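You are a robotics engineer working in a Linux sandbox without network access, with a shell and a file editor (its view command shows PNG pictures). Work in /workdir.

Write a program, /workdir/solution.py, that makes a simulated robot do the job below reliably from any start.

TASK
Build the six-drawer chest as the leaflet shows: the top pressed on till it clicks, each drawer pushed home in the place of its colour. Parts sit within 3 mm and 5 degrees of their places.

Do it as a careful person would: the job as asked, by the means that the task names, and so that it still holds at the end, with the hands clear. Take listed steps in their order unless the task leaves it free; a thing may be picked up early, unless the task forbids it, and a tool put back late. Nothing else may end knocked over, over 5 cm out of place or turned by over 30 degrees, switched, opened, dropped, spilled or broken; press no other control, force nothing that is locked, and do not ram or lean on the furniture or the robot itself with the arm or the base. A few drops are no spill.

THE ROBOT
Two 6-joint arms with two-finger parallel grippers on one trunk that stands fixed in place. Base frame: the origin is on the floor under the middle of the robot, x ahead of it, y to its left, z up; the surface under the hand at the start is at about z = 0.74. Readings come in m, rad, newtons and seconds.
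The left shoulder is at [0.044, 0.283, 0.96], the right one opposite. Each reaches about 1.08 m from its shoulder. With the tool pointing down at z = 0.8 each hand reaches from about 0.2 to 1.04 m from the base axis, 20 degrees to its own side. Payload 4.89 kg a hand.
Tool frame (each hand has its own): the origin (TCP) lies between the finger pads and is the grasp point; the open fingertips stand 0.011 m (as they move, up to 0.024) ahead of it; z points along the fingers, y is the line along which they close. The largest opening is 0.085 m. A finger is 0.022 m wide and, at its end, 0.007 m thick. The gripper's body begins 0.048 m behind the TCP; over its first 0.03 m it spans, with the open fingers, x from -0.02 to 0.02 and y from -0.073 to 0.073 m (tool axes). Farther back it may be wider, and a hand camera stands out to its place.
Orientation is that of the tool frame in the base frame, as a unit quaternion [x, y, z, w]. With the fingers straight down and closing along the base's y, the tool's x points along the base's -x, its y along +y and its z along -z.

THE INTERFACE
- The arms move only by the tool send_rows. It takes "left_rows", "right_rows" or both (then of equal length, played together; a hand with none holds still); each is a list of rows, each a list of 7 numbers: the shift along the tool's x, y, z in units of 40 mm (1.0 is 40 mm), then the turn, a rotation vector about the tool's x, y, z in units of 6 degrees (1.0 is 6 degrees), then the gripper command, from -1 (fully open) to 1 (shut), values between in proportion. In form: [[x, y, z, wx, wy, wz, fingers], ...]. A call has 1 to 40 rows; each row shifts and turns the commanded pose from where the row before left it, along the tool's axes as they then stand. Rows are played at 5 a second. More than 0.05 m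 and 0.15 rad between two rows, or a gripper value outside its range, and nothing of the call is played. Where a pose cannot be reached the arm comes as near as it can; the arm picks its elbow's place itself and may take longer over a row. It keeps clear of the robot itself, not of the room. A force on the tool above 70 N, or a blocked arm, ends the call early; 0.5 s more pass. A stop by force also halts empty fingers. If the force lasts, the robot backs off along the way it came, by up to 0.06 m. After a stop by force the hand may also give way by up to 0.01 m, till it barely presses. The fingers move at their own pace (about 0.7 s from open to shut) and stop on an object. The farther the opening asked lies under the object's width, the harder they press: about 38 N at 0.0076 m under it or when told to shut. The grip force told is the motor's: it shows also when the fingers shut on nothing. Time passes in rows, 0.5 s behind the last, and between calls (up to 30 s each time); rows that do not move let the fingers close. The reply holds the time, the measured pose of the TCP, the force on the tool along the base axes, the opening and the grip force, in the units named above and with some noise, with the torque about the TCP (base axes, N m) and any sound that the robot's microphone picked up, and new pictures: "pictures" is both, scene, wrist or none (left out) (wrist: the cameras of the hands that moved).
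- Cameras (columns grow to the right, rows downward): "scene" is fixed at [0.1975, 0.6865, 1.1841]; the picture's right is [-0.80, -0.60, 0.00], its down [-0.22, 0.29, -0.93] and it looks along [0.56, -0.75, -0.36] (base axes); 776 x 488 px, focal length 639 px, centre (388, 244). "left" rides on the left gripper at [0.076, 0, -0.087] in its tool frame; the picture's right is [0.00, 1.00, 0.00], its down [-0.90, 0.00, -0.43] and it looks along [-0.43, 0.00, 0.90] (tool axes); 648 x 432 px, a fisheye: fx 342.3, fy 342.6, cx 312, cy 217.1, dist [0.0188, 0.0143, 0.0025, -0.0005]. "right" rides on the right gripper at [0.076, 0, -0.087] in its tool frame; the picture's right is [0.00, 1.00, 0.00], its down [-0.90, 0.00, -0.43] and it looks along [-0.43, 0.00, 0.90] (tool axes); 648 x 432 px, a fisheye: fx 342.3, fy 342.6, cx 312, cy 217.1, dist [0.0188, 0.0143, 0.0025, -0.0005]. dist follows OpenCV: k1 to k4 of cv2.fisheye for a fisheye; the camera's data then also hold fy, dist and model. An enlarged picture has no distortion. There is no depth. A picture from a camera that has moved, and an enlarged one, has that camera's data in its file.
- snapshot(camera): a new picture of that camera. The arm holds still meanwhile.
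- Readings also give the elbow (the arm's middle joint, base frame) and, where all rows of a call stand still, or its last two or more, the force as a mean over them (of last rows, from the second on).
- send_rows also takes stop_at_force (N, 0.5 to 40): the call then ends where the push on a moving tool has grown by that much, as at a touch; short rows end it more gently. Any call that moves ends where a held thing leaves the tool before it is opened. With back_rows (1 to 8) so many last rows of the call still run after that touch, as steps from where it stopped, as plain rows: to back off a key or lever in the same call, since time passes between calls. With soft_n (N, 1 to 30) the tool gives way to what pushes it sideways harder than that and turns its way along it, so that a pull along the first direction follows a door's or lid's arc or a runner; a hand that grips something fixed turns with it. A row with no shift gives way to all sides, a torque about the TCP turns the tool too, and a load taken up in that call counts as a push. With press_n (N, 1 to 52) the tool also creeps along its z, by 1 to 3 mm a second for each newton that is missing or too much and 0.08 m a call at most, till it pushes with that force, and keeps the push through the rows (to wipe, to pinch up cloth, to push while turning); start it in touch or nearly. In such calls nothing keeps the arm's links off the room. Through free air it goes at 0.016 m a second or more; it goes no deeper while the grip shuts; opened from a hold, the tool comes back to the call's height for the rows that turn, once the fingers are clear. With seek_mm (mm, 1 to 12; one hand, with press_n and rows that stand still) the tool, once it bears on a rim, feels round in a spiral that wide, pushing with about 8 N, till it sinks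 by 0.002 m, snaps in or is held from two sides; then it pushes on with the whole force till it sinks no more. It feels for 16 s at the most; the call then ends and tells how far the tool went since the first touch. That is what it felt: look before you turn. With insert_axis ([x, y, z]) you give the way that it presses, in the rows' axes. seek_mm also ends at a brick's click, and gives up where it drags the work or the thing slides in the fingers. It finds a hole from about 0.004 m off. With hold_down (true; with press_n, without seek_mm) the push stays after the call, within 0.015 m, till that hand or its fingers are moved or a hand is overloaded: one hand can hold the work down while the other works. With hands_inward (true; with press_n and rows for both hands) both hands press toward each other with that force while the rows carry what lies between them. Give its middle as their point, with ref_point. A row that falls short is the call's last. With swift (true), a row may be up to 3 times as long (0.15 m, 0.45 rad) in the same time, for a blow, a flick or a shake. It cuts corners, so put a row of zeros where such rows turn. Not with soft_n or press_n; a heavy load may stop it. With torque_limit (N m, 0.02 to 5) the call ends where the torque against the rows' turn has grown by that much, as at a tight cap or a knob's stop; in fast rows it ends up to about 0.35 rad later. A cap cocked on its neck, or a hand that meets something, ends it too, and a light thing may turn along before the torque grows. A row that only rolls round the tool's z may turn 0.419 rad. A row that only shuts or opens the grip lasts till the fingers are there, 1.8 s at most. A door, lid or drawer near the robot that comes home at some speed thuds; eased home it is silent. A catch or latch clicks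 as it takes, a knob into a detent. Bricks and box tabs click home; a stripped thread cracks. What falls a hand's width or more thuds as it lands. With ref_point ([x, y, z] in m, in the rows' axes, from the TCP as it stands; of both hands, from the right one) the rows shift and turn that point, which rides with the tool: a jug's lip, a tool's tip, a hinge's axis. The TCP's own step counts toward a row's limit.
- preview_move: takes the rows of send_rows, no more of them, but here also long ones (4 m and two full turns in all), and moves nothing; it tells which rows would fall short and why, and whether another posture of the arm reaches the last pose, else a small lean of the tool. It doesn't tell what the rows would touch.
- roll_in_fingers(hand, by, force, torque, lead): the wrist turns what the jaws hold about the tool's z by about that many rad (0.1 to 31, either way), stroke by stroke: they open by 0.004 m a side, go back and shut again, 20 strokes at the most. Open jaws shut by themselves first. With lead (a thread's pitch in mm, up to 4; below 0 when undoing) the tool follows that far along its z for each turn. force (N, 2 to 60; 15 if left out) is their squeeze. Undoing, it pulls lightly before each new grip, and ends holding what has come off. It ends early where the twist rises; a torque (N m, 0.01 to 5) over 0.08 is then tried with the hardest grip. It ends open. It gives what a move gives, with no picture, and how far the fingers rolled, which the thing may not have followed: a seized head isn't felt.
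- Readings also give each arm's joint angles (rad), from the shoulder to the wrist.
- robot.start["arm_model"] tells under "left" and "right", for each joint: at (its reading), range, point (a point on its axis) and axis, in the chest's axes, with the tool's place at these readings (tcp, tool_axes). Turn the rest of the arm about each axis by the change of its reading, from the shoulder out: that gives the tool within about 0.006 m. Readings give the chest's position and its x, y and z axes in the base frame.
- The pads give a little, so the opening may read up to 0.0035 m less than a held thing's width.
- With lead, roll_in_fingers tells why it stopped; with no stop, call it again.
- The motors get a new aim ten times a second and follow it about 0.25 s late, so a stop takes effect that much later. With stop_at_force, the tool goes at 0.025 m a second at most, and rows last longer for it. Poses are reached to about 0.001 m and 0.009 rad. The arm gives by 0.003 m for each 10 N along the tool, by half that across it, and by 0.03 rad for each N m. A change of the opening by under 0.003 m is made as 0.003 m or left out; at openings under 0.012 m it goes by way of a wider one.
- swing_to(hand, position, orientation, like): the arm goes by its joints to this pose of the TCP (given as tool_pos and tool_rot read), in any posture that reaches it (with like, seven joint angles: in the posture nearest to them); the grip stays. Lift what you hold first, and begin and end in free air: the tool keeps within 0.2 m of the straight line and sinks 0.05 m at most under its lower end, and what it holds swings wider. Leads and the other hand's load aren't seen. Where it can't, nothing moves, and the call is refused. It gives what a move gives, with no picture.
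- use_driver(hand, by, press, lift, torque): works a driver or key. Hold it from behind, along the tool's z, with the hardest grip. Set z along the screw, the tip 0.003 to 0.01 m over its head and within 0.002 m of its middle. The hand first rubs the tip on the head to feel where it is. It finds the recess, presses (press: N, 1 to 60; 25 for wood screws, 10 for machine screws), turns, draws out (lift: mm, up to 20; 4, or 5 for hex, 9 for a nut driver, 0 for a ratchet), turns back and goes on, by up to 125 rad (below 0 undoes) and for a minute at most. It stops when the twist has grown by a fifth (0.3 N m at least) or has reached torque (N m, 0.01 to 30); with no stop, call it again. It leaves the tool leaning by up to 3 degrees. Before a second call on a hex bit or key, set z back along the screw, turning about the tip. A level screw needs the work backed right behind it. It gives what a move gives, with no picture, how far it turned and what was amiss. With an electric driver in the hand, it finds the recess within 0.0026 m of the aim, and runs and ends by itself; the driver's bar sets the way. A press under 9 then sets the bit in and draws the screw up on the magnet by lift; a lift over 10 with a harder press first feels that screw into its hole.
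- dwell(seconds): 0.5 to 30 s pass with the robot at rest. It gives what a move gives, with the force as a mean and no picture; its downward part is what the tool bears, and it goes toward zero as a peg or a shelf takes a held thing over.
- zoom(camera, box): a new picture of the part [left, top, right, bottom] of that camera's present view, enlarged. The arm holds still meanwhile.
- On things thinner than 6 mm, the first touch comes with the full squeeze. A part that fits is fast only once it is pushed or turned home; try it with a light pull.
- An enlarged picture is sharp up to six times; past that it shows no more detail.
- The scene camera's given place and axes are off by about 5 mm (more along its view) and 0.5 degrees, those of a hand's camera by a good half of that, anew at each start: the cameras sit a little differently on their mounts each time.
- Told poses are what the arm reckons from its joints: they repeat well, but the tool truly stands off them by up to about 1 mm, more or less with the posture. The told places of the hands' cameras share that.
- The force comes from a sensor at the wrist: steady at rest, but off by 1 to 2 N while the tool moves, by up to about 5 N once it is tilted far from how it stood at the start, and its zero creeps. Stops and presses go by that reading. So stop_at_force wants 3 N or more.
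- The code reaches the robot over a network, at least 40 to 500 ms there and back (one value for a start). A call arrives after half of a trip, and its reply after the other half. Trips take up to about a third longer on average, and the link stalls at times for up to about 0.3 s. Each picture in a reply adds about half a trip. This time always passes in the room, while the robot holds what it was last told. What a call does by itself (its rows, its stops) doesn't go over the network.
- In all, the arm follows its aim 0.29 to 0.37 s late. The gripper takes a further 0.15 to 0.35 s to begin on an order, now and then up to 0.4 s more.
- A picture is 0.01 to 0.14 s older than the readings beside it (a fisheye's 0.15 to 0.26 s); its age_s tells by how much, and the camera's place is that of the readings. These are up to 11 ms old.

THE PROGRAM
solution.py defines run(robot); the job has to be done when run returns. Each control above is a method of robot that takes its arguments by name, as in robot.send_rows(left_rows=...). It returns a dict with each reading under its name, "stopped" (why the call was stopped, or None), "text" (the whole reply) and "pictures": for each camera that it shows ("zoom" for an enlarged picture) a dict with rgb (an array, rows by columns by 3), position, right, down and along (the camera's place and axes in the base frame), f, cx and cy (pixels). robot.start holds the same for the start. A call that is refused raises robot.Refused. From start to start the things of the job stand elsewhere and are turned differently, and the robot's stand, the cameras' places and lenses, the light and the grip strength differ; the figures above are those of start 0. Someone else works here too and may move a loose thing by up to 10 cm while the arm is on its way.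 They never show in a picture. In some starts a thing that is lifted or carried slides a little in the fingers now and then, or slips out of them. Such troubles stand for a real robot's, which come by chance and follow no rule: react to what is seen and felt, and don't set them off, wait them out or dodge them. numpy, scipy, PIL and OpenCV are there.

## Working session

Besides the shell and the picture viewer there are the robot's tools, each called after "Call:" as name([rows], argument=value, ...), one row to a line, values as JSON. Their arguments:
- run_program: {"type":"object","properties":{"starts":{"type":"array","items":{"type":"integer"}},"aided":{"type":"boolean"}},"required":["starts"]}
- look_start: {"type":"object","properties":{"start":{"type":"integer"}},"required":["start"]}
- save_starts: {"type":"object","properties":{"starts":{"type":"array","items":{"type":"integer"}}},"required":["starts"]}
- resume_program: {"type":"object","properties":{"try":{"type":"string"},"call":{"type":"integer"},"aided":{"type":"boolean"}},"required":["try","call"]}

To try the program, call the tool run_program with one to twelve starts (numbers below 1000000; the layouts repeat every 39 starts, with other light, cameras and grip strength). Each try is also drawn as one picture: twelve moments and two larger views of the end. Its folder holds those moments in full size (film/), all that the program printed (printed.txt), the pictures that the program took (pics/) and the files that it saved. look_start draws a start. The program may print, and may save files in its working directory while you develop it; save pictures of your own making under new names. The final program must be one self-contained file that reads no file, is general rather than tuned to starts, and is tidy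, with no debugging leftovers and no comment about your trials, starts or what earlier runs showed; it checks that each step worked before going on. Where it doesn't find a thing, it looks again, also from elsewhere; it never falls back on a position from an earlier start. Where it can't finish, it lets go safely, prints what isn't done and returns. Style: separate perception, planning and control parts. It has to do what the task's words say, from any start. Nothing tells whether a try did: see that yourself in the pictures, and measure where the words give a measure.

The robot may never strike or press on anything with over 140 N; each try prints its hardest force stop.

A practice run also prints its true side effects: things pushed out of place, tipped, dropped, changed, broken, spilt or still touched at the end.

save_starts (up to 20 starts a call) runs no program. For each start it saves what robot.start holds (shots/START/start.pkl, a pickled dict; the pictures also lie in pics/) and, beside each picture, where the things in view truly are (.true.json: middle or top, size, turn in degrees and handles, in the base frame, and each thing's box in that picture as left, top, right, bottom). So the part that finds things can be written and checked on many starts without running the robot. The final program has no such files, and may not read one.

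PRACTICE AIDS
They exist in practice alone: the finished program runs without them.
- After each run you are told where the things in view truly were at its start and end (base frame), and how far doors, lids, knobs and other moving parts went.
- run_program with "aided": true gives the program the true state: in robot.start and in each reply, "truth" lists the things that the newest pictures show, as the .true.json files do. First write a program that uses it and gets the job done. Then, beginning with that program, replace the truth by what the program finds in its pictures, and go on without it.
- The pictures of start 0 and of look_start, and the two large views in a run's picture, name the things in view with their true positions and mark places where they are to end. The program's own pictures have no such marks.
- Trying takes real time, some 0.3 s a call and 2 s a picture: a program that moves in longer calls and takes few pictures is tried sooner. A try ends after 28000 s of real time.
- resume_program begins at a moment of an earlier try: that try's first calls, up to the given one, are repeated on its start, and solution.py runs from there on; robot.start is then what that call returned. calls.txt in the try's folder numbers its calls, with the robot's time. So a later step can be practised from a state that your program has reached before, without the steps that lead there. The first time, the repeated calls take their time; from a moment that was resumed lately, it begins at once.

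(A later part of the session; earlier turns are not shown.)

```bash
cd /workdir && cat src/p4_control.py src/p5_job.py
```

```text
# ======================================================================================
# Control
# ======================================================================================

class Arm:
    """One arm with its gripper and camera."""

    GIVE = 0.4                      # how far the arm has yielded when a light touch has stopped it

    def __init__(self, robot, hand):
        self.robot, self.hand = robot, hand
        self.side = 1 if hand == "left" else -1
        self.reach = Reach(robot.start["arm_model"][hand], robot.start["chest position"])
        self.clicks = 0             # how many were heard during this arm's moves
        self._read(robot.start)
        self.aim = self.tool        # the commanded pose, from which the next row starts
        self.command = -1.0
        self.camera = Camera(robot, hand, self.tool)
        self.held = None
        self.in_hand = None         # the held part's pose relative to the tool
        self.grip = None
        self.taken_from = None      # where the held part rested
        self.dice = np.random.default_rng(1)

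    def _read(self, reply):
        def value(name):
            return np.asarray(reply[f"{self.hand}_{name}"], float)

        self.tool = pose(1000 * value("tool_pos"), Rotation.from_quat(value("tool_rot")).as_matrix())
        self.force = value("mean force" if f"{self.hand}_mean force" in reply else "ft_force")
        self.opening = float(np.clip(1000 * value("finger_gap"), 0, FULL_OPENING))
        self.clicks += any(sound in reply["text"].partition("heard:")[2] for sound in ("snap", "click"))

    def hold(self, body):
        self.held, self.in_hand = body, inverse(self.tool) @ body.pose

    def tool_for(self, part_pose):
        """The tool pose that puts the held part there."""
        return part_pose @ inverse(self.in_hand)

    def present_grip(self):
        """The grip as the held part now sits in the fingers."""
        return self.grip.turned(inverse(self.grip.tool @ self.in_hand))

    def boxes(self, tool=None, opening=None):
        tool = self.tool if tool is None else tool
        gripper = gripper_boxes(self.opening if opening is None else opening)
        return Boxes.joined([gripper.at(tool), self.reach.boxes(tool)])

    def _send(self, rows, aim, **options):
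        """Plays rows that end at aim; gives the reason if the robot stopped them."""
        try:
            reply = self.robot.send_rows(**{f"{self.hand}_rows": rows}, pictures="none", **options)
        except self.robot.Refused as refusal:
            raise Trouble(f"a move of the {self.hand} arm was refused: {refusal}") from refusal
        self._read(reply)
        self.aim = self.tool if reply["stopped"] else aim
        debug_reply(self, reply)  # DBG
        if self.held:
            self.held.pose = self.tool @ self.in_hand
            too_thin_to_tell = self.grip.width < 7
            if "left the tool" in reply["text"] if too_thin_to_tell else self.opening < self.grip.width - 5:
                part, self.held = self.held, None
                part.pose = self.taken_from
                raise Lost(part.name, self.hand, self.tool @ self.in_hand)
        return reply["stopped"]

    def _play(self, poses, **options):
        for start in range(0, len(poses), 40):
            tools = [self.aim, *poses[start:start + 40]]
            steps = np.array([np.concatenate(offset(*pair)) for pair in zip(tools, tools[1:])])
            steps = np.where(np.abs(steps) < 1e-6, 0, steps / (40, 40, 40, 6, 6, 6))
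            stopped = self._send([[*step, self.command] for step in steps.tolist()], tools[-1], **options)
            if stopped:
                return stopped
        return None

    def _path(self, corners, step, angle_step, pause):
        poses = [self.aim]
        for corner in corners:
            poses += self.reach.between(poses[-1], corner, step, angle_step) + [corner] * pause
        return poses[1:] + poses[-1:] * (2 - pause)

    def move(self, *corners, step=None):
        """Goes through free air along straight lines."""
        step = step or (30 if self.held else 45)
        stopped = self._play(self._path(corners, step, min(step / 5, 8), 1))
        if stopped:
            raise Trouble(f"the {self.hand} arm was stopped: {stopped}")
        distance, angle = offset(self.aim, self.tool)
        if np.linalg.norm(distance) > 10:
            self.aim = self.tool
            raise Trouble(f"the {self.hand} arm fell short by {np.linalg.norm(distance):.0f} mm")
        # Each landing scatters a little; only the part of the error that lasts is taken into the aim.
        share = 1.0 if np.linalg.norm(distance) > 1.5 or np.linalg.norm(angle) > 0.7 else 0.25
        self.aim = self.aim @ pose(share * distance) @ turn(*share * angle)

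    def feel(self, *corners, force, step):
        """Goes along straight lines till it meets something; tells whether it did."""
        return bool(self._play(self._path(corners, step, max(step / 3, 0.4), 0), stop_at_force=force))

    def press(self, way, force):
        """Aims so far into what the tool touches, then eases off again."""
        start = self.aim
        self.feel(pose(way) @ start, force=force, step=2)
        self._play(self._path([start], 5, 1, 0))

    def settle(self, part_pose, points, tolerance, tries=10):
        """Brings points of the held part to within tolerance (its own axes) of where part_pose has them.

        The joints stick, so that small corrections do nothing: the arm steps off and lands afresh.
        """
        for attempt in range(tries):
            if attempt:
                signs = self.dice.choice((-1, 1), 3)
                aside = self.tool_for(part_pose @ shift(-1.5, 1.5 * signs[0], 1.5)) @ turn(*0.5 * signs)
                self.move(aside, self.tool_for(part_pose), step=10)
            else:
                self.move(self.tool_for(part_pose), step=10)
            error = transform(inverse(part_pose) @ self.held.pose, points) - points
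            if (np.abs(error) <= np.multiply(tolerance, 1 + 0.1 * attempt)).all():
                break
        debug_print("  settled after", attempt + 1, error.round(2).tolist())  # DBG

    def set_opening(self, opening):
        self.command = float(np.clip(1 - 2 * opening / FULL_OPENING, -1, 1))
        self._send([[0.0] * 6 + [self.command]], self.aim)

    def grasp(self, part, grip):
        """Shuts the fingers; tells whether they have the part between them."""
        self.set_opening(0)
        if abs(self.opening - grip.width + 1) > 4:
            self.set_opening(grip.opening)
            return False
        self.grip, self.taken_from = grip, part.pose
        part.pose = squared(part.pose, self.tool, grip)
        self.hold(part)
        return True

    def let_go(self, opening):
        self.held = None
        self.set_opening(opening)
# ======================================================================================
# The job
# ======================================================================================

class Cell:
    """Both arms and the scene: safe travel, and looking at things."""

    def __init__(self, robot):
        self.robot = robot
        self.arms = {hand: Arm(robot, hand) for hand in ("left", "right")}
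        self.left, self.right = self.arms.values()
        self.scene = Scene()

    @property
    def clicks(self):
        return self.left.clicks + self.right.clicks

    def other(self, arm):
        return self.right if arm is self.left else self.left

    def clearance_for(self, arm):
        """A function that tells how clear the arm and its load would be at a tool pose."""
        obstacles = Boxes.joined([self.scene.obstacles(arm.held), self.scene.walls])
        neighbour = self.other(arm).boxes()

        def clearance(tool):
            load = [arm.held.shape.hull.at(tool @ arm.in_hand)] if arm.held else []
            moving = Boxes.joined([arm.boxes(tool), *load])
            return min(moving.clearance(obstacles), moving.clearance(neighbour) - 12)
        return clearance

    def route(self, arm, goal):
        return plan_route(arm.reach, arm.aim, goal, self.clearance_for(arm))

    def travel(self, arm, goal):
        corners = self.route(arm, goal)
        if corners is None and not self.other(arm).held:
            self.park(self.other(arm))
            corners = self.route(arm, goal)
        if corners is None:
            raise Trouble(f"the {arm.hand} arm has no free way to {goal[:3, 3].round()}")
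        arm.move(*corners)

    def home(self, arm):
        """Where an arm waits: out of the other's way, and the right one clear of the window."""
        middle = self.scene.frame.pose[1, 3] if self.scene.frame else 0
        return tool_pose((470, middle + (500 if arm is self.left else -280), 1120), 0, 0)

    def park(self, arm):
        home = self.home(arm)
        if np.linalg.norm(offset(arm.tool, home)[0]) > 10:
            corners = self.route(arm, home)
            if corners is None:
                raise Trouble(f"the {arm.hand} arm has no free way back")
            arm.move(*corners)

    def look(self, arm, points):
        blockers = Boxes.joined(gripper_boxes(each.opening).at(each.tool) for each in self.arms.values())
        return arm.camera.look(arm.tool, points, blockers)

    def viewpoints(self, arm, target, distances, yaw, pitch):
        """The poses from which the arm can view the target, the near ones in the given direction first."""
        clearance = self.clearance_for(arm)
        choices = sorted(itertools.product(spread(90, 15), range(0, 60, 10), distances),
                         key=lambda each: np.hypot((each[0] - yaw) / 2, each[1] - pitch) + each[2] / 4)
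        tools = (viewing_pose(target, *choice) for choice in choices)
        return (tool for tool in tools if arm.reach.spare(tool) > 10 and clearance(tool) > 15)

    def go_to_view(self, arm, target, distance, yaw=0, pitch=10):
        for tool in itertools.islice(self.viewpoints(arm, target, distance + np.array([0, 45, 90]), yaw, pitch), 10):
            corners = self.route(arm, tool)
            if corners:
                return arm.move(*corners)
        raise Trouble(f"the {arm.hand} camera finds no place to view {np.round(target)} from")

    def view_region(self, arm, middle, half_size, yaw=0, pitch=10):
        """A picture of a level rectangle."""
        self.go_to_view(arm, middle, 430, yaw, pitch)
        return self.look(arm, middle + grid((-1, 1), (-1, 1), (0,)) * (*half_size, 0))

    def views_around(self, arm, middle, points, count):
        """Pictures of the points from up to count sides that differ as much as they can."""
        self.park(self.other(arm))
        tools = most_different(list(self.viewpoints(arm, middle, [360, 440], 0, 0)), count)
        views = []
        for tool in sorted(tools, key=lambda each: arm.side * heading(each @ turn(y=180))):
            corners = self.route(arm, tool)
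            if corners:
                arm.move(*corners)
                views.append(self.look(arm, points))
        return views

    def nearer_arm(self, point):
        return self.left if point[1] > 0 else self.right


class Survey:
    """Finds the frame, calibrates the cameras on it, finds the parts and reads the leaflet."""

    def __init__(self, cell):
        self.cell, self.scene = cell, cell.scene

    def run(self):
        for _ in range(3):
            try:
                self.find_frame()
                self.calibrate()
                self.read_leaflet()
                self.find_parts()
                break
            except Trouble as trouble:
                print(f"The survey: {trouble}")
        else:
            raise Trouble("the survey did not succeed")
        self.scene.note_homes()

    def find_frame(self):
        cell = self.cell
        for y, yaw in ((-80, 0), (160, 0), (-260, 0), (-80, 30), (160, -30)):
            middle = np.array([820, y, self.scene.board_height])
            arm = cell.nearer_arm(middle)
            cell.park(cell.other(arm))
            view = cell.view_region(arm, middle + (0, 0, 50), (160, 200), yaw)
            poses = level_poses(FRAME, [view], middle, (160, 200), spread(20, 5))
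            found = find(FRAME, [view], poses, 1, arm_error=(3, 0.3))
            if found:
                self.scene.frame = found[0]
                return
        raise Trouble("the chest's frame is not to be seen")

    def calibrate(self):
        """Views the frame from several sides, which tells both its place and the cameras' mounting.

        The pictures tell its height least well, so that is felt, and they are fitted once more.
        """
        def fit(height_spread):
            freedom = {frame: ((6, 6, height_spread, FIXED, FIXED, 2), (0, 0, 0))}
            refine(views, [frame], freedom, (4, 4, *COARSE_TO_FINE, 0.12), arm_error=(0.3, 0.03), mount_error=(6, 0.4))
            debug_print("frame", describe(frame.pose), [round(support(frame, [view]), 2) for view in views])  # DBG
            debug_print("mounts", [describe(arm.camera.mount_error) for arm in cell.arms.values()])  # DBG
            if any(len(each) < 3 or support(frame, each) < FOUND for each in by_arm):
                raise Trouble("the pictures of the frame do not agree")

        cell, frame = self.cell, self.scene.frame
        middle, corners = transform(frame.pose, (0, 0, 65)), frame.hull.corners()
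        by_arm = [cell.views_around(arm, middle, corners, 4) for arm in (cell.right, cell.left)]
        views = [*by_arm[0], *by_arm[1]]
        fit(6)
        touch = frame.pose @ touching_down((FRONT + 6, 0, POST_TOP), 0, 40)
        able = [arm for arm in (cell.left, cell.right) if arm.reach.spare(shift(z=150) @ touch) > 0]
        frame.pose = shift(z=np.mean([self.feel_height(arm, touch) for arm in able or [cell.right]])) @ frame.pose
        fit(FIXED)
        self.scene.datum = frame.pose

    def feel_height(self, arm, touch):
        """Touches a post of the frame from above; gives how much higher it is than it was thought to be."""
        cell = self.cell
        cell.park(cell.other(arm))
        arm.set_opening(0)
        cell.travel(arm, shift(z=150) @ touch)
        arm.move(shift(z=12) @ touch, step=30)
        met = arm.feel(shift(z=-8) @ touch, force=3, step=1)
        higher = arm.tool[2, 3] - touch[2, 3] + Arm.GIVE
        arm.move(shift(z=150) @ touch)
        arm.set_opening(FULL_OPENING)
        debug_print("felt", arm.hand, met, round(higher, 2), arm.force)  # DBG
        if not met:
            raise Trouble("the frame's post is not felt where it is seen")
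        return higher

    def read_leaflet(self):
        """Reads the drawers' colours from two places, which also tells where the leaflet stands."""
        cell, frame = self.cell, self.scene.frame
        readings, sightlines = [], []
        for y, yaw in ((-250, 0), (-250, -30), (-400, 0), (-100, 0), (-250, 30), (100, 0), (300, 0), (300, 30)):
            middle = transform(frame.pose, (150, y, 40))
            arm = cell.nearer_arm(middle)
            cell.park(cell.other(arm))
            cell.go_to_view(arm, middle, 330, yaw, 30)
            wide = cell.look(arm, middle + np.array([(0, -170, -40), (0, 170, 60)]))
            glimpse = read_leaflet(wide, least_fill=0.1)
            if not glimpse:
                continue
            spot = wide.pose[:3, 3] + 330 * wide.ray(glimpse[1])
            close = cell.look(arm, spot + np.array([(0, -55, 0), (0, 55, 0)]))
            reading = read_leaflet(close, least_fill=0.3)
            if reading:
                readings.append(reading[0])
                sightlines.append((close.pose[:3, 3], close.ray(reading[1])))
                if readings.count(reading[0]) == 2:
                    drawing = triangulate(sightlines)
                    self.scene.colours = reading[0]
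                    self.scene.leaflet = LEAFLET.at(pose(drawing))
                    debug_print("leaflet", reading[0], drawing.round())  # DBG
                    return
        raise Trouble("the leaflet's drawing of the finished chest cannot be read")

    def find_parts(self):
        """Looks all over the board, and from other sides as long as a loose part is missing."""
        cell, scene = self.cell, self.scene
        remembered, scene.parts = scene.loose(), scene.built_in()
        scene.surveyed = False
        views = []
        for sweep, (yaw, x) in enumerate(((0, -80), (0, 90), (35, -40), (-35, -120), (-35, 90))):
            for y in (-380, -220, -40, 180, 340)[::-1 if sweep % 2 else 1]:
                middle = transform(scene.frame.pose, (x, y, 20))
                arm = cell.nearer_arm(middle)
                cell.park(cell.other(arm))
                views.append(cell.view_region(arm, middle, (170, 170), yaw))
            self.find_resting(views[-5:], remembered)
            while sweep and scene.missing() and self.find_fallen(views):
                self.find_resting(views[:5], remembered)
            if not scene.missing():
                break
        else:
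            print("Not seen:", ", ".join(shape.name for shape in scene.missing()))
        scene.surveyed = True

    def find_resting(self, views, remembered):
        """Adds the missing parts that are where they were, or that rest level on the board or on their stands."""
        scene = self.scene
        for shape in KIT:
            likely = [part.pose for part in remembered if part.shape is shape and stands_free(part, scene.bodies)]
            middle = transform(scene.frame.pose, (-70, 0, RISER_HEIGHT if shape is SHELF else 0))
            racks_known = remembered and shape in (UPRIGHT, BACK)
            for yaws in (spread(180, 5)[:-1],) if shape is DRAWER else (spread(15, 5), spread(90, 5)[:-1]):
                count = scene.missing().count(shape)
                if count:
                    poses = level_poses(shape, [] if racks_known else views, middle, (220, 520), yaws, scene.bodies)
                    found = find(shape, views, poses, count, scene.bodies, likely)
                    scene.parts, likely = scene.parts + found, []
                    debug_print("found", [(each.name, describe(inverse(scene.frame.pose) @ each.pose)) for each in found])  # DBG

    def find_fallen(self, views):
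        """Adds one missing part that lies anyhow, after a look at it from all sides; tells whether there was one."""
        cell, scene = self.cell, self.scene
        corners = space_corners(views)
        for boxes, margin in ((scene.leaflet, 20), (Boxes.joined(body.hull for body in scene.bodies), 2)):
            corners = corners[boxes.distances(corners[:, :3, 3]) > margin]
        candidates = [each for shape in KIT if shape in scene.missing()
                      for each in fallen_candidates(shape, views, corners, scene.bodies)]
        for _, part in sorted(candidates, key=lambda each: -each[0])[:2]:
            points = (part.hull.corners()[:, None] + 12 * CORNER_SIGNS).reshape(-1, 3)
            close = [view for arm in cell.arms.values() for view in cell.views_around(arm, part.centre, points, 3)]
            views += close
            rating = right_way_up(part, close, scene.bodies)
            debug_print("fallen", part.name, round(rating, 2), describe(inverse(scene.frame.pose) @ part.pose), len(close))  # DBG
            debug_draw("fallen " + part.name, close, [part], scene.bodies)  # DBG
            if rating >= FOUND_FALLEN and stands_free(part, scene.bodies, LEANING):
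                scene.parts.append(part)
                return True
        return False
```

```bash
cd /workdir && cat src/p6_handle.py
```

```text
class Handler:
    """Takes parts up, measures them in the fingers, passes them from hand to hand and puts them down.

    A hold is a pair of an arm and a grip.
    """

    def __init__(self, cell):
        self.cell, self.scene = cell, cell.scene
        self.tried = set()          # grips that have had their turn on a fallen part

    def room(self, arm, tool, opening, part):
        """How clear the arm would be of the scene, but for the part, and of the other arm at its home."""
        boxes, other = arm.boxes(tool, opening), self.cell.other(arm)
        return min(boxes.clearance(self.scene.obstacles(part)), boxes.clearance(self.scene.walls) - 14,
                   boxes.clearance(other.boxes(self.cell.home(other))) - 35)

    def ease_at(self, arm, part, tools, opening):
        """How easily the arm can work on the part at the tool poses; negative if it cannot."""
        ease = min(6, *(arm.reach.spare(tool) / 8 for tool in tools))
        for tool in tools:
            if ease > 0:
                ease = min(ease, self.room(arm, tool, opening, part) - 1)
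        return ease

    def ease(self, arm, part, grip, places):
        """How easily the arm can take the part by this grip and bring it to the places."""
        ease = self.ease_at(arm, part, [part.pose @ tool for tool in grip.approach(0, 18, 36, HOVER)], grip.opening)
        if ease > 0 and self.room(arm, part.pose @ grip.tool, grip.width, part) < 0:
            return -1.0
        return min(ease, self.ease_at(arm, part, [place @ grip.tool for place in places], grip.width + 10)) if ease > 0 else ease

    def easiest(self, parts, grips, places):
        """The arm, part and grip that suit best, or None; of equals, the nearest part and the arm on its side."""
        def merit(arm, part, grip):
            distance = np.linalg.norm(offset(self.scene.frame.pose, part.pose)[0])
            liking = 1 + 0.02 * (arm is self.cell.nearer_arm(part.centre)) - distance / 5000
            return liking * grip.merit * self.ease(arm, part, grip, [lifted[part], *places])

        lifted = {part: self.scene.lifted_free(part) for part in parts}
        ways = list(itertools.product(self.cell.arms.values(), parts, grips))
        merits = [merit(*way) for way in ways]
        debug_print("  eases", np.round(merits, 1).tolist() if len(merits) < 20 else max(merits))  # DBG
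        return ways[np.argmax(merits)] if ways and max(merits) > 0 else None

    def goals(self, part, grips, places):
        """The holds that can bring the part to the places; each maps to its grip and the half turn that it allows for."""
        return {(arm, grip.turned(symmetry)): (grip, symmetry)
                for symmetry, grip, arm in itertools.product(part.shape.symmetries, grips, self.cell.arms.values())
                if self.ease_at(arm, part, [place @ grip.tool for place in places], grip.width + 10) > 0}

    def meeting(self, part, *holds):
        """A pose of the part over the board, as low as may be, where two holds can have it at once; else None."""
        def clear(place):
            tools = [[place @ tool for tool in grip.approach(0, HOVER)] for _, grip in holds]
            if any(arm.reach.spare(tool) < 15 for (arm, _), pair in zip(holds, tools) for tool in pair):
                return False
            links = [Boxes.joined(map(arm.reach.boxes, pair)) for (arm, _), pair in zip(holds, tools)]
            hands = [grip.swept.at(place) for _, grip in holds]
            return (Boxes.joined([*links, *hands, part.shape.hull.at(place)]).clearance(self.scene.obstacles(part), 25) > 20
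                    and all(links[i].clearance(Boxes.joined([links[1 - i], hands[1 - i]]), 35) > 30 for i in (0, 1)))

        (left, left_grip), (right, right_grip) = sorted(holds, key=lambda hold: -hold[0].side)
        if left is right or left_grip.swept.clearance(right_grip.swept, 15) < 12:
            return None
        x = self.scene.frame.pose[0, 3] - 160
        places = (shift(x, 0, self.scene.board_height + height) @ rotation @ pose(-part.shape.centre)
                  for rotation in meeting_turns(left_grip, right_grip) for height in (130, 180, 230))
        return next(filter(clear, places), None)

    def relay(self, part, firsts, goals):
        """The shortest chain of holds that passes the part from one of the firsts to one of the goals; else None."""
        chains = [[goal] for goal in goals]
        for _ in range(3):
            for first, chain in itertools.product(firsts, chains):
                if self.meeting(part, first, chain[0]) is not None:
                    return [first, *chain]
            longer = ([(self.cell.other(chain[0][0]), grip), *chain] for grip in all_grips(part.shape)[::5] for chain in chains[:6])
            chains = list(itertools.islice((chain for chain in longer if self.meeting(part, *chain[:2]) is not None), 40))
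        return None

    def take(self, parts, grips, places):
        """Takes up one of the parts by one of the grips, such that it can be brought to the places; gives the arm or None."""
        way = self.easiest(parts, grips, places)
        if way:
            self.pick(*way)
        return way and way[0]

    def take_and_pass(self, parts, grips, places):
        """The same, where a part has to be taken some other way first and passed from hand to hand."""
        for least_ease, part in itertools.product((2, 0), parts):
            goals, lifted = self.goals(part, grips, places), self.scene.lifted_free(part)
            firsts = ((arm, grip) for grip in all_grips(part.shape) for arm in self.cell.arms.values()
                      if grip not in self.tried and self.ease(arm, part, grip, [lifted]) > least_ease)
            chain = goals and self.relay(part, list(itertools.islice(firsts, 40)), goals)
            if chain:
                debug_print("  chain", [(arm.hand, describe(grip.tool), grip.width) for arm, grip in chain])  # DBG
                arm, grip = chain[0]
                if not self.scene.rests_level(part):
                    self.tried.add(grip)
                self.pick(arm, part, grip)
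                return self.pass_on(arm, goals)
        return None

    def move_drawer(self, drawers, places):
        """Puts one of the drawers at the first of the places that a hand can bring it to; gives it, or None."""
        across, by_wall = drawer_grips()
        for take, grips in ((self.take, across), (self.take, by_wall), (self.take_and_pass, across[::5])):
            by_relay = take == self.take_and_pass
            able = drawers if by_relay else [drawer for drawer in drawers if self.easiest([drawer], grips, [])]
            for place in places[:3 if by_relay else None] if able else ():
                arm = take(able, grips, [place, shift(z=HOVER) @ place])
                if arm:
                    drawer = arm.held
                    self.put_down(arm, place)
                    return drawer
        return None

    def still_there(self, arm, part):
        """Looks at a resting part once more; tells whether it is where it was thought to be."""
        view, others = self.cell.look(arm, part.hull.corners()), self.scene.without(part)
        seen = Body(part.shape, part.pose)
        rating = fit_resting(seen, [view], others, least=0.1)
        debug_print("  still there", part.name, round(rating, 2), describe(inverse(part.pose) @ seen.pose))  # DBG
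        debug_draw("there " + part.name, [view], [seen], others)  # DBG
        if rating >= FOUND:
            if len(part.shape.marks):
                right_way_round(seen, [view], others)
            part.pose = seen.pose
        return rating >= FOUND

    def close_in(self, arm, part, grip):
        """From a little way off, goes in and grips the part."""
        outside, goal = (part.pose @ tool for tool in grip.approach(HOVER, 0))
        arm.move(outside)
        met = arm.feel(goal, force=6, step=5)
        if met and np.linalg.norm(offset(arm.tool, goal)[0]) < 3:
            met = arm.feel(pose(1.5 * unit(outside[:3, 3] - goal[:3, 3])) @ arm.aim, force=6, step=1)
        if met or not arm.grasp(part, grip):
            arm.move(outside, step=15)
            raise Trouble(f"the {arm.hand} hand {'met something on its way to' if met else 'did not close on'} the {part.name}")

    def pick(self, arm, part, grip):
        """Grips a part and lifts it; one that has fallen is drawn out by feel."""
        cell, planned, level = self.cell, part.pose, self.scene.rests_level(part)
        cell.park(cell.other(arm))
        arm.set_opening(grip.opening)
        cell.travel(arm, part.pose @ grip.approach(HOVER)[0])
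        if level and not (self.still_there(arm, part) and np.linalg.norm(offset(planned, part.pose)[0]) < 10):
            raise Trouble(f"the {part.name} is no longer where it was")
        lift = self.scene.lifted_free(part) @ inverse(part.pose)
        self.close_in(arm, part, grip)
        if level:
            arm.move(lift @ arm.aim, step=12)
        elif arm.feel(lift @ arm.aim, force=10, step=5):
            self.release(arm)
            raise Trouble(f"the {part.name} is caught where it lies")
        if not self.measure(arm, part.hull.corners()) and arm.opening < 0.5:
            arm.let_go(grip.opening)
            part.pose = arm.taken_from
            raise Trouble(f"the {part.name} did not come up with the fingers")

    def release(self, arm, opening=None, away=None):
        """Lets go and backs off, by default just as the hand closed in."""
        away = HOVER * arm.held.pose[:3, :3] @ arm.grip.outward if away is None else away
        arm.let_go(opening or arm.grip.opening)
        arm.move(pose(away) @ arm.aim, step=15)

    def pass_on(self, arm, goals):
        """Passes the held part from hand to hand till one of the goals has it; gives that arm."""
        part = arm.held
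        for _ in range(4):
            arm = self.hand_over(arm, goals)
            if (arm, arm.grip) in goals:
                arm.grip, symmetry = goals[arm, arm.grip]
                part.pose = part.pose @ symmetry
                arm.hold(part)
                return arm
        raise Trouble(f"the {part.name} does not come into a grip that suits")

    def hand_over(self, giver, goals):
        """Holds the part out, measures it there, and lets the other hand take it on its way to the goals; gives that arm."""
        def hold_out():
            chain = self.relay(part, [(giver, giver.present_grip())], goals)
            if not chain:
                raise Trouble(f"the other hand cannot take the {part.name} as it sits in the fingers")
            debug_print("  hold out", [(arm.hand, describe(grip.tool), grip.width) for arm, grip in chain], describe(self.meeting(part, *chain[:2])))  # DBG
            cell.travel(giver, giver.tool_for(self.meeting(part, *chain[:2])))
            return chain[1][1]

        cell, part, taker = self.cell, giver.held, self.cell.other(giver)
        taker.set_opening(hold_out().opening)
        cell.go_to_view(taker, part.centre, 300, *facing_view(part, giver.boxes(), giver.side))
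        self.gauge(giver, part.hull.corners(), taker)
        grip = hold_out()
        taker.set_opening(grip.opening)
        cell.travel(taker, part.pose @ grip.approach(HOVER)[0])
        self.close_in(taker, part, grip)
        taker.taken_from = giver.taken_from
        self.release(giver)
        cell.park(giver)
        return taker

    def lower(self, arm, place):
        """Brings the held part from above to a place near the board, feeling for what may have come to lie there."""
        above = arm.tool_for(shift(z=max(self.scene.board_height + 48 - place[2, 3], 0)) @ place)
        self.cell.travel(arm, above)
        if arm.feel(arm.tool_for(place), force=5, step=5):
            arm.move(above, step=15)
            raise Trouble(f"the {arm.held.name} met something on its way down")

    def put_down(self, arm, place):
        """Sets the held part on a place where it rests level."""
        part = arm.held
        self.lower(arm, shift(z=RACK_HEIGHT + 6) @ place)
        self.measure(arm, part.hull.corners())
        arm.settle(shift(z=RACK_HEIGHT + 4) @ place, part.shape.inner[[0, -1]], (1, 0.5, 1.5))
        arm.feel(shift(z=place[2, 3] - 1 - part.pose[2, 3]) @ arm.aim, force=4, step=3)
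        self.release(arm)
        part.pose = shift(*part.pose[:2, 3], place[2, 3]) @ turn(z=heading(part.pose))

    def lay_down(self, arm):
        """Sets the held part on a free spot of the board, as flat as the hand can bring it there."""
        part = arm.held
        for place in self.scene.laying_places(part, arm.in_hand):
            tools = [arm.tool_for(shift(z=z) @ place) for z in (0, HOVER)]
            if self.ease_at(arm, part, tools, arm.grip.opening) > 0:
                self.cell.travel(arm, tools[1])
                arm.feel(shift(z=-2) @ tools[0], force=4, step=3)
                return self.release(arm)
        raise Trouble(f"there is no room to lay the {part.name} down")

    def put_back(self, arm):
        """Returns the held part to a resting place, by way of the other hand if need be."""
        part = arm.held
        ways_down = [[place, shift(z=HOVER) @ place] for place in self.scene.resting_places(part, arm.taken_from)]
        for places in ways_down:
            if self.ease_at(arm, part, [*map(arm.tool_for, places)], arm.grip.opening) > -0.5:
                return self.put_down(arm, places[0])
        for places in ways_down:
            goals = self.goals(part, FETCHING_GRIPS[part.shape], places)
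            if goals:
                return self.put_down(self.pass_on(arm, goals), places[0])
        raise Trouble(f"there is no place to put the {part.name} back")

    def gauge(self, arm, points, helper=None, places=()):
        """Measures the held part, and checks that, as it sits in the fingers, it can be brought to the places."""
        part = arm.held
        if not self.measure(arm, points, helper):
            raise Trouble(f"the {part.name} is not seen where the fingers should have it")
        for tool in map(arm.tool_for, places):
            if arm.reach.spare(tool) < -Reach.SLACK / 2 or self.room(arm, tool, arm.opening, part) < 0:
                raise Trouble(f"the {part.name} sits askew in the fingers")

    def measure(self, arm, points, helper=None):
        """Measures the held part against the chest, in pictures of the given points; tells whether it was seen."""
        part, scene, chest = arm.held, self.scene, self.scene.chest()
        views = [self.cell.look(each, points) for each in (arm, helper) if each]
        seen = Body(part.shape, part.pose)
        rating = fit_held(seen, arm.tool, arm.grip.outward, chest, views, scene.loose(part))
        debug_print("  gauge", part.name, round(rating, 2), "moved", describe(inverse(part.pose) @ seen.pose), "frame", describe(chest.pose))  # DBG
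        debug_print("        part in frame", describe(inverse(chest.pose) @ seen.pose))  # DBG
        debug_draw("gauge " + part.name, views, [seen, chest], scene.loose(part))  # DBG
        if rating < FOUND:
            return False
        turned_over = np.linalg.norm(offset(part.pose, seen.pose)[1]) > 90
        scene.move_frame(chest.pose)
        part.pose = seen.pose
        arm.hold(part)
        if turned_over:
            arm.grip = arm.present_grip()
            raise Trouble(f"the {part.name} was taken the wrong way round")
        return True
```

```bash
cd /workdir && cat src/p7_build.py
```

```text
class Builder:
    """Carries out the steps of the leaflet."""

    ATTEMPTS = 6

    def __init__(self, robot):
        self.cell = Cell(robot)
        self.scene, self.survey, self.handler = self.cell.scene, Survey(self.cell), Handler(self.cell)
        self.done = {}              # for each finished step's title, the arm and the part
        self.clicks_before_top = 0

    def at(self, relative):
        return self.scene.frame.pose @ relative

    def carry_out(self, step):
        """Builds one part in, or checks one that was built in before.

        After trouble it frees the hands, looks at all parts afresh and tries again.
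        """
        arm, part = self.done.pop(step.title, (None, None))
        for attempt in range(self.ATTEMPTS):
            try:
                if attempt:
                    self.stand_down()
                if part is None or part.seat is None:
                    if attempt:
                        checkpoint(self.cell, "stood down")  # DBG
                        self.survey.find_parts()
                        checkpoint(self.cell, "surveyed again")  # DBG
                    arm, part = self.set_in(step)
                self.bring_home(arm, part, step)
                self.done[step.title] = arm, part
                return
            except Trouble as trouble:
                print(f"{step.title}: {trouble}")
                debug_print("TROUBLE", trouble)  # DBG
                if STOP_AT_TROUBLE: raise  # DBG
        raise Trouble(f"{step.title} did not go in")

    def set_in(self, step):
        """Fetches a part and leaves it in or on its place; gives the arm and the part."""
        insert = {TOP: self.insert_top, SHELF: self.feed_in, DRAWER: self.feed_in}.get(step.shape, self.insert_plate)
        arm = self.fetch(step)
        part = arm.held
        checkpoint(self.cell, "fetched")  # DBG
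        try:
            insert(arm, step)
        except Lost as lost:
            if np.linalg.norm(offset(self.at(step.seat), lost.last_pose)[0]) > 125:
                raise
            print(f"{step.title}: {lost} at its place")
            part.pose = lost.last_pose
            self.handler.release(arm, away=70 * step.outward)
        return arm, part

    def stand_down(self):
        """Puts down what a hand holds, and brings both hands away from the work."""
        arms = self.cell.arms.values()
        for arm in arms:
            if arm.held:
                try:
                    self.handler.put_back(arm)
                except Trouble as trouble:
                    print(f"On putting a part back: {trouble}")
        for arm in arms:
            if arm.held:
                self.handler.lay_down(arm)
        for arm in arms:
            self.cell.park(arm)

    def withdraw(self):
        """Ends with empty hands, clear of the work; a hand that cannot put its part down lets go where it is."""
        for attempt in range(3):
            try:
                for arm in self.cell.arms.values():
                    if arm.held and attempt == 2:
                        self.handler.release(arm)
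                return self.stand_down()
            except Trouble as trouble:
                print(f"On withdrawing: {trouble}")

    def fetch(self, step):
        """Takes up a part for the step, one that has fallen first, so that it can be carried in; gives the arm.

        A drawer that no hand can take the right way round is first put down in front of the chest.
        """
        scene, handler = self.scene, self.handler
        parts = [part for part in scene.loose() if step.suits(part)]
        if not parts:
            raise Trouble("the part for it is not to be seen")
        if step.shape in (SHELF, DRAWER):
            parts = self.clear_lane(step) or parts
        grips, places = BUILDING_GRIPS[step.shape], [self.at(step.seat) @ place for place in way_in(step)]
        for level in (False, True):
            group = [part for part in parts if scene.rests_level(part) == level]
            arm = handler.take(group, grips, places)
            if not arm and group and step.shape is DRAWER:
                drawer = handler.move_drawer(group, scene.free_places([*map(self.at, TURNING_PLACES)], group))
                arm = drawer and handler.take([drawer], grips, places)
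            arm = arm or handler.take_and_pass(group, grips, places)
            if arm:
                return arm
        raise Trouble("no hand can take the part where it lies and bring it to its place")

    def clear_lane(self, step):
        """Moves aside the drawers that lie in front of the step's opening, but for one that is to go in there."""
        space = lane(step).at(self.scene.frame.pose)
        blocking = [part for part in self.scene.loose() if part.shape is DRAWER and part.hull.clearance(space) < 0]
        wanted = [part for part in blocking if step.suits(part)][:1]
        for drawer in blocking:
            if drawer not in wanted:
                places = self.scene.free_places([*map(self.at, SPARE_PLACES)], [drawer], space)
                if not self.handler.move_drawer([drawer], places):
                    raise Trouble(f"no hand can move the {drawer.name} out of the way")
        return wanted

    def insert_plate(self, arm, step):
        part, handler, seat = arm.held, self.handler, step.seat
        self.thread(arm, seat, [self.at(seat) @ place for place in way_in(step)])
        # The fingers cannot follow the back sheet quite to the floor; it slides down the last bit by itself.
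        lowest = -1.5 if step.shape is UPRIGHT else next(
            (z for z in range(40) if handler.room(arm, arm.tool_for(self.at(seat) @ shift(z=z)), 14, part) > 1.5), 40)
        met = arm.feel(arm.tool_for(self.at(seat) @ shift(z=lowest)), force=8, step=5)
        debug_print("  down", lowest, met, describe(inverse(self.at(seat)) @ part.pose), arm.force)  # DBG
        handler.release(arm, arm.grip.width + 12, (0, 0, 40))

    def thread(self, arm, seat, places):
        """Threads the held plate into its two grooves, one corner after the other."""
        part, helper = arm.held, self.cell.other(arm)
        half = part.shape.solid.halves[:, 0].max()
        corners = np.array([(-half, 0, 0), (half, 0, 0)])
        hand_end = np.sign(arm.grip.tool[0, 3] - 1)
        tilt = np.degrees(1.75 / half)

        def entering(along, aside, height, tilt):
            """The plate over the grooves, with the corner under the hand lower than the other."""
            return (self.at(seat) @ shift(-hand_end * along, aside, POST_TOP - FLOOR + height)
                    @ about((hand_end * half, 0, 0), turn(y=hand_end * tilt)))

        self.cell.travel(arm, arm.tool_for(entering(0, 0, 18, tilt)))
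        across = -helper.side * (80 if part.shape is UPRIGHT else 40)
        self.cell.go_to_view(helper, entering(0, 0, 30, 0)[:3, 3], 300, across, 40)
        region = transform(entering(0, 0, 0, 0), grid((-half - 15, half + 15), (-15, 15), (-30, 125)))
        self.handler.gauge(arm, region, helper, places)
        for aside in (0, 0, 0.4, -0.4, 0.8, -0.8):
            arm.move(arm.tool_for(entering(0.7, aside, 4, tilt)), step=10)
            self.handler.gauge(arm, region, helper, places)
            arm.settle(entering(0.7, aside, 3, tilt), corners, (0.4, 0.25, 0.6))
            stages = ((0.7, -4.5, tilt), (-0.7, -4.5, tilt), (-0.3, -7, 0), (0, -20, 0))
            met = arm.feel(*(arm.tool_for(entering(along, aside, height, lean)) for along, height, lean in stages), force=3.5, step=1)
            debug_print("  threaded", not met, transform(inverse(entering(0, 0, 0, 0)) @ part.pose, corners).round(2).tolist(), arm.force)  # DBG
            if not met:
                return
            arm.move(shift(z=entering(0, 0, 8, 0)[2, 3] - part.pose[2, 3]) @ arm.aim, step=4)
            self.handler.gauge(arm, region, helper, places)
        raise Trouble(f"the {part.name} does not go into its grooves")

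    def insert_top(self, arm, step):
        """Lowers the top onto its two pins."""
        part, helper = arm.held, self.cell.other(arm)
        holes = grid((-57.3,), (-65.8, 65.8), (0,))
        region = transform(self.at(step.seat), grid((-65, 65), (-85, 85), (-50, 25)))
        self.cell.travel(arm, arm.tool_for(self.at(step.seat) @ shift(z=24)))
        self.cell.go_to_view(helper, self.at(step.seat)[:3, 3], 300, -80 * helper.side, 40)
        self.clicks_before_top = self.cell.clicks
        for x, y in ((0, 0), (0, 0), (0.6, 0), (-0.6, 0), (0, 0.6), (0, -0.6)):
            self.handler.gauge(arm, region, helper, [self.at(step.seat)])
            arm.settle(self.at(step.seat) @ shift(x, y, 11), holes, (0.5, 0.5, 1))
            arm.feel(arm.tool_for(self.at(step.seat) @ shift(x, y, -2)), force=5, step=1)
            debug_print("  down", describe(inverse(self.at(step.seat)) @ part.pose), arm.force)  # DBG
            self.handler.gauge(arm, region, helper)
            if np.abs(transform(inverse(self.at(step.seat)) @ part.pose, holes) - holes).max() < 3:
                return self.handler.release(arm, away=(0, 0, 40))
            arm.move(shift(z=15) @ arm.aim, step=5)
        raise Trouble("the top does not go onto its pins")

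    def feed_in(self, arm, step):
        """Feeds a shelf or a drawer into its opening, as far as the fingers can follow."""
        part = arm.held
        start, ready, *inward = feeding_path(step)
        region = transform(self.at(step.seat), grid((-110, 0), (-60, 60), (-12, 75)))
        self.handler.lower(arm, self.at(step.seat) @ start)
        for aside, higher in ((0, 0), (0, 0), (0, 1), (0, -1), (0.8, 0), (-0.8, 0)):
            self.handler.gauge(arm, region, places=[self.at(step.seat) @ place for place in way_in(step)])
            opening = self.at(step.seat) @ shift(0, aside, higher)
            arm.settle(opening @ ready, grid((0, 112), (0,), (0,)), (1, 0.5, 0.7))
            met = arm.feel(*(arm.tool_for(opening @ place) for place in inward), force=4, step=3)
            debug_print("  slid", met, describe(inverse(self.at(step.seat)) @ part.pose), arm.force)  # DBG
            if not met:
                arm.feel(shift(z=0.3 - inward[-1][2, 3] - higher) @ arm.aim, force=3, step=2)
                return self.handler.release(arm, away=(-70, 0, 10))
            arm.move(shift(x=(opening @ start)[0, 3] - part.pose[0, 3]) @ arm.aim, step=5)
        raise Trouble(f"the {part.name} does not go into its opening")

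    def standing_out(self, arm, part, step):
        """Looks how far a part stands out of its seat; zero where it is home."""
        scene, seat = self.scene, self.at(step.seat)
        expected = float(np.clip(offset(seat, part.pose)[0] @ step.outward, 0, 70))
        distances = [0 if part.shape is BACK else expected, *range(0, 72, 8)]
        outer_end = part.shape.outer_edges(step.outward, 45)[:, :3]
        region = np.vstack([transform(seat @ pose(out * step.outward), outer_end) for out in (-25, expected + 25)])
        self.cell.park(self.cell.other(arm))
        for yaw, pitch in ((-20 * arm.side, 20), (0, 35), (20 * arm.side, 20), (-45 * arm.side, 35)):
            self.cell.go_to_view(arm, region.mean(0), 260, yaw, pitch)
            chest, seen = scene.chest(part), Body(part.shape, seat)
            views = [self.cell.look(arm, region)]
            there = fit_inserted(seen, step.seat, step.outward, distances, chest, views, scene.loose(part))
            distance, angle = offset(chest.pose @ step.seat, seen.pose)
            out = distance @ step.outward
            debug_print("  seat", part.name, float(there), describe(inverse(chest.pose @ step.seat) @ seen.pose), "frame", describe(chest.pose))  # DBG
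            debug_draw("seat " + part.name, views, [seen, chest], scene.loose(part))  # DBG
            if there and np.linalg.norm(distance - out * step.outward) < 4 and np.linalg.norm(angle) < 4:
                out *= out > step.tolerance
                part.seat = step.seat @ pose(out * step.outward)
                scene.move_frame(chest.pose)
                return out
        part.seat = None
        raise Trouble(f"the {part.name} is not seen in its place")

    def top_clicked(self):
        return self.cell.clicks > self.clicks_before_top

    def bring_home(self, arm, part, step):
        """Pushes a part till it is seen to sit in its place, and the top till it clicks as well."""
        for attempt in range(4):
            out = self.standing_out(arm, part, step)
            if not out and (part.shape is not TOP or self.top_clicked()):
                return
            self.push(arm, part, step, out, attempt)
        raise Trouble(f"the {part.name} does not go home")

    def push(self, arm, part, step, out, attempt):
        """Pushes a part home with the shut fingers, harder at each attempt."""
        def tool(distance):
            return self.at(step.seat) @ pose(distance * step.outward) @ touch

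        touch = max(pushing_poses(part.shape), key=lambda each: round(min(
            self.handler.ease_at(arm, part, [self.at(step.seat) @ pose(distance * step.outward) @ each
                                             for distance in (0, out + 20)], 0), 2), 1))
        arm.set_opening(0)
        self.cell.travel(arm, tool(out + 20))
        arm.feel(tool(3), force=5 + 3 * attempt, step=4)
        met = arm.feel(tool(-0.7), force=4 + 3 * attempt, step=1)
        debug_print("  pushed", met, (inverse(self.at(step.seat)) @ arm.tool @ inverse(touch))[:3, 3].round(1), arm.force)  # DBG
        if part.shape is TOP and not self.top_clicked():
            arm.press((0, 0, -15 - 4 * attempt), force=40)
        part.pose = self.at(step.seat)
        arm.move(tool(55), step=15)
        arm.set_opening(68)


def run(robot):
    robot = debug_robot(robot)  # DBG
    builder = Builder(robot)
    steps = []
    if STATE: builder.survey.run = lambda: restore(builder, STATE)  # DBG
    try:
        builder.survey.run()
        checkpoint(builder.cell, "surveyed")  # DBG
        steps = leaflet_steps(builder.scene.colours)
        # Work on one drawer may shift another, so they are all gone over a second time.
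        for step in steps + [step for step in steps if step.shape is DRAWER]:
            if step.title in builder.done and len(builder.done) < 15: continue  # DBG
            debug_print("STEP", step.title, step.colour)  # DBG
            builder.carry_out(step)
            checkpoint(builder.cell, "placed")  # DBG
    except Trouble as trouble:
        print(f"Stopping: {trouble}")
        if STOP_AT_TROUBLE: raise  # DBG
    builder.withdraw()
    left_over = [step.title for step in steps if step.title not in builder.done] if steps else ["the whole chest"]
    print(f"Not done: {', '.join(left_over)}" if left_over else "The chest is built.")
```

```bash
cd /workdir && sed -n 278,358p src/p2_perception.py; cat dev/mk_inject.sh; cat dev/t_fuzz.py; ls dev
```

```text
    columns, rows = (pixels.T * inside.T).astype(int)
    apart = view.edge_distances[direction % View.DIRECTIONS, rows, columns]
    apart = apart * np.float32(np.linalg.norm(eyes.T - points[0], axis=1) / (4 * view.focal * tolerance))
    return (np.exp(-0.5 * apart ** 2) * (inside.T & facing)).sum(0) / (facing.sum(0) + 1)


def rank_poses(shape, batches, views, fallen=False):
    """The more promising of many poses, which come in batches; the best first.

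    A level pose is judged by the view that suits it best, a fallen one by all that face it, and two
    at least must. Shelves are shiny: they look white only as long as they lie level.
    """
    def scores(poses, score):
        table = np.zeros((len(views), len(poses)))
        for view, row in zip(views, table):
            shown = np.flatnonzero(view.project(placed(shape.centre[None], poses)[:, 0])[1])
            if fallen:
                shown = shown[faces(view, shape, poses[shown])]
            for some in np.array_split(shown, len(shown) // 500 + 1):
                row[some] = score(poses[some], view) + 1e-6
        return table.sum(0) / np.maximum((table > 0).sum(0), 2) if fallen else table.max(0)

    def by_outline(poses, count):
        return scores(poses, lambda some, view: outline_scores(shape.outline[:count], some, view, 2.5))

    look = "grey" if fallen and shape is SHELF else shape.look
    kept, merits = np.zeros((0, 4, 4)), np.zeros(0)
    for poses in batches:
        poses = poses[scores(poses, functools.partial(colour_scores, shape, look)) >= 0.6]
        kept, merits = np.concatenate([kept, poses]), np.concatenate([merits, by_outline(poses, 24)])
        best = np.argsort(-merits)[:6000]
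        kept, merits = kept[best], merits[best]
    return kept[np.argsort(-by_outline(kept, 200))]


def openness(view, shape, poses):
    """For each pose, how squarely the view meets the shape: 0 edge-on, 1 face-on."""
    rays = unit(placed(shape.centre[None], poses)[:, 0] - view.pose[:3, 3])
    return np.abs((rays * (poses[:, :3, :3] @ shape.normal)).sum(1))


def faces(view, shape, poses):
    """For each pose, whether the view has most of the shape in it, and not edge-on."""
    return (view.project(placed(shape.inner, poses))[1].mean(1) > 0.6) & (openness(view, shape, poses) > 0.2)


def distinct(shape, poses, apart):
    """Yields the poses in their order, but for those that lie near an earlier one."""
    while len(poses):
        yield poses[0]
        ends = placed(shape.inner[[0, -1]], poses)
        poses = poses[np.linalg.norm(ends - ends[0], axis=2).max(1) > apart]


def level_poses(shape, views, middle, half_size, yaws, others=()):
    """Yields for each yaw the level poses at the height of middle, all over a region.

    They lie wherever the views show the shape's look and none of the other bodies stands.
    """
    spots = grid(spread(half_size[0], 4), spread(half_size[1], 4), (0,)) + middle
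    centres = spots + (0, 0, shape.centre[2])
    coloured = np.zeros(len(spots), bool)
    for view in views:
        pixels, inside = view.project(centres)
        columns, rows = (pixels.T * inside).astype(int)
        coloured |= inside & (cv2.dilate(np.uint8(view.colours[shape.look]), np.ones((9, 9)))[rows, columns] > 0)
    spots = spots[coloured & (Boxes.joined(other.hull for other in others).distances(centres) > 7)]
    for yaw in yaws:
        poses = np.tile(turn(z=yaw) @ shift(*-shape.centre[:2]), (len(spots), 1, 1))
        poses[:, :3, 3] += spots
        yield poses


COARSE_TO_FINE = (3, 2, 1.3, 0.8, 0.5, 0.3, 0.2)
FIXED = 1e-3
LYING = (6, 6, 1.0, FIXED, FIXED, 6)
STANDING = (6, 6, 1.0, 1.5, 0.3, 6)
FOUND = 0.6                         # the least support of a part that counts as seen
FOUND_FACE = 0.75                   # the same for the outer face of a part in its place
FOUND_FALLEN = 0.7                  # the same for a part that may lie anyhow
LEANING = 6.0                       # how far such a part may seem to reach into what it leans on
# mk_inject.sh SEED "PLANS-dict" [build args]
cd /workdir; (cat dev/x_which.py; echo "SEED = $1; PLANS = $2"; cat dev/x_inject_body.py) > /tmp/x_inject.py; shift; shift; python3 dev/build.py extra=/tmp/x_inject.py "$@"
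"""dry runs of one step whose part lies fallen at random: t_fuzz.py first last [shape]"""
NO_MAIN=1
exec(open('/workdir/dev/t_plan.py').read())
def scene_for(seed, only=None):
    rng=np.random.default_rng(seed); start=int(rng.integers(20)); r=FakeRobot(start); b=Builder(r); sc=true_scene(start)
    if sc.frame is None: sc.frame=Body(FRAME,pose(np.mean([p.pose[:3,3] for p in sc.parts if p.shape is UPRIGHT],0)-(34,222,0)))
    sc.colours=[['yellow','blue'],['blue','red'],['red','yellow']]; sc.surveyed=True; sc.datum=sc.frame.pose
    sc.leaflet=LEAFLET.at(sc.frame.pose@shift(205,-220,24)); sc.note_homes(); b.cell.scene=b.scene=b.handler.scene=sc
    steps=leaflet_steps(sc.colours); i=int(rng.choice([k for k,s in enumerate(steps) if only is None or s.shape.name.startswith(only)]))
    def nearest(step): return min((p for p in sc.loose() if step.suits(p)),key=lambda p:np.linalg.norm(offset(sc.frame.pose,p.pose)[0]))
    for s in steps[:i]: p=nearest(s); p.seat=s.seat
    sc.move_frame(sc.frame.pose); step=steps[i]; part=nearest(step); O=sc.obstacles(part)
    flat={UPRIGHT:[turn(x=90),turn(x=-90)],BACK:[turn(x=90)],TOP:[turn(),turn(x=180)@turn(y=30),turn(x=180)@turn(y=-30)],SHELF:[turn(y=2.5),turn(x=180)],
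          DRAWER:[turn(x=90),turn(x=-90),turn(x=180)@turn(y=-3),turn()]}[part.shape]
    R=flat[rng.integers(len(flat))]; lean=rng.random()<0.4
    if lean: a=rng.uniform(0,2*np.pi); m=rng.uniform(10,70); R=turn(m*np.cos(a),m*np.sin(a))@R
    R=turn(z=rng.uniform(-180,180) if part.shape in (UPRIGHT,BACK) or rng.random()<0.4 else rng.normal(0,25))@R
    w=rng.uniform(0,1); mid=(1-w)*part.centre+w*transform(sc.frame.pose@(step.seat if part.shape not in (SHELF,DRAWER) else step.seat@shift(-134)),part.shape.centre)
    xy=mid[:2]+rng.normal(0,(70 if part.shape is UPRIGHT else 25,30))+((70,0) if part.shape is UPRIGHT else 0)
    for z in np.arange(1100,700,-1.0):
        P=shift(*xy,z)@R@pose(-part.shape.centre)
        if part.shape.hull.at(P).clearance(O,5)<0.5: break
    part.pose=P
    return b,step,part,start
def trial(seed,only=None):
    global NOTE
    NOTE=[]; LOG.clear(); t=time.time(); b,step,part,start=scene_for(seed,only); sc=b.scene
    if len(sc.parts)<15: return
    info=f"{seed} s{start} {step.title} {describe(inverse(sc.frame.pose)@part.pose@pose(part.shape.centre))}".replace('.00','')
    info=re.sub(r'(\d)\.\d\d',r'\1',info)
    try:
        b.carry_out(step); res='ok' if part.seat is not None else 'OTHER'
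    except Trouble as e: res='FAIL '+str(e)
    print(info,res,NOTE,round(time.time()-t),flush=True)
import re,io
_print=print
def print(*a,**k):
    if k.get('flush'): _print(*a,**k)
if __name__=='__main__' and 'NO_FUZZ' not in globals():
    for seed in range(int(sys.argv[1]),int(sys.argv[2])): trial(seed,sys.argv[3] if len(sys.argv)>3 else None)
base.py
build.py
e1.py
e2.py
e3.py
e4.py
e5.py
edit.py
fake.py
fallen_0.pkl
fallen_12.pkl
fallen_13.pkl
fallen_5.pkl
g_frame.py
g_parts.py
g_parts2.py
geofit.py
kin.py
lg.sh
lib.py
mk_inject.sh
mont.py
plan_all.sh
replay.py
solution_v15.py
src_mid
src_v15
src_v16
src_v17
src_v18
t_corner.py
t_fallen.py
t_fallen2.py
t_fallen3.py
t_first.py
t_front.py
t_fuzz.py
t_held.py
t_held2.py
t_leaf.py
t_mem.py
t_plan.py
t_ramp.py
t_rib.py
t_rib2.py
t_rib3.py
t_search.py
t_seat.py
t_seat2.py
t_survey.py
t_touch.py
t_view.py
tools.py
x_carry.py
x_drag.py
x_drop.py
x_inject_body.py
x_preview.py
x_room.py
x_touch.py
x_which.py
```

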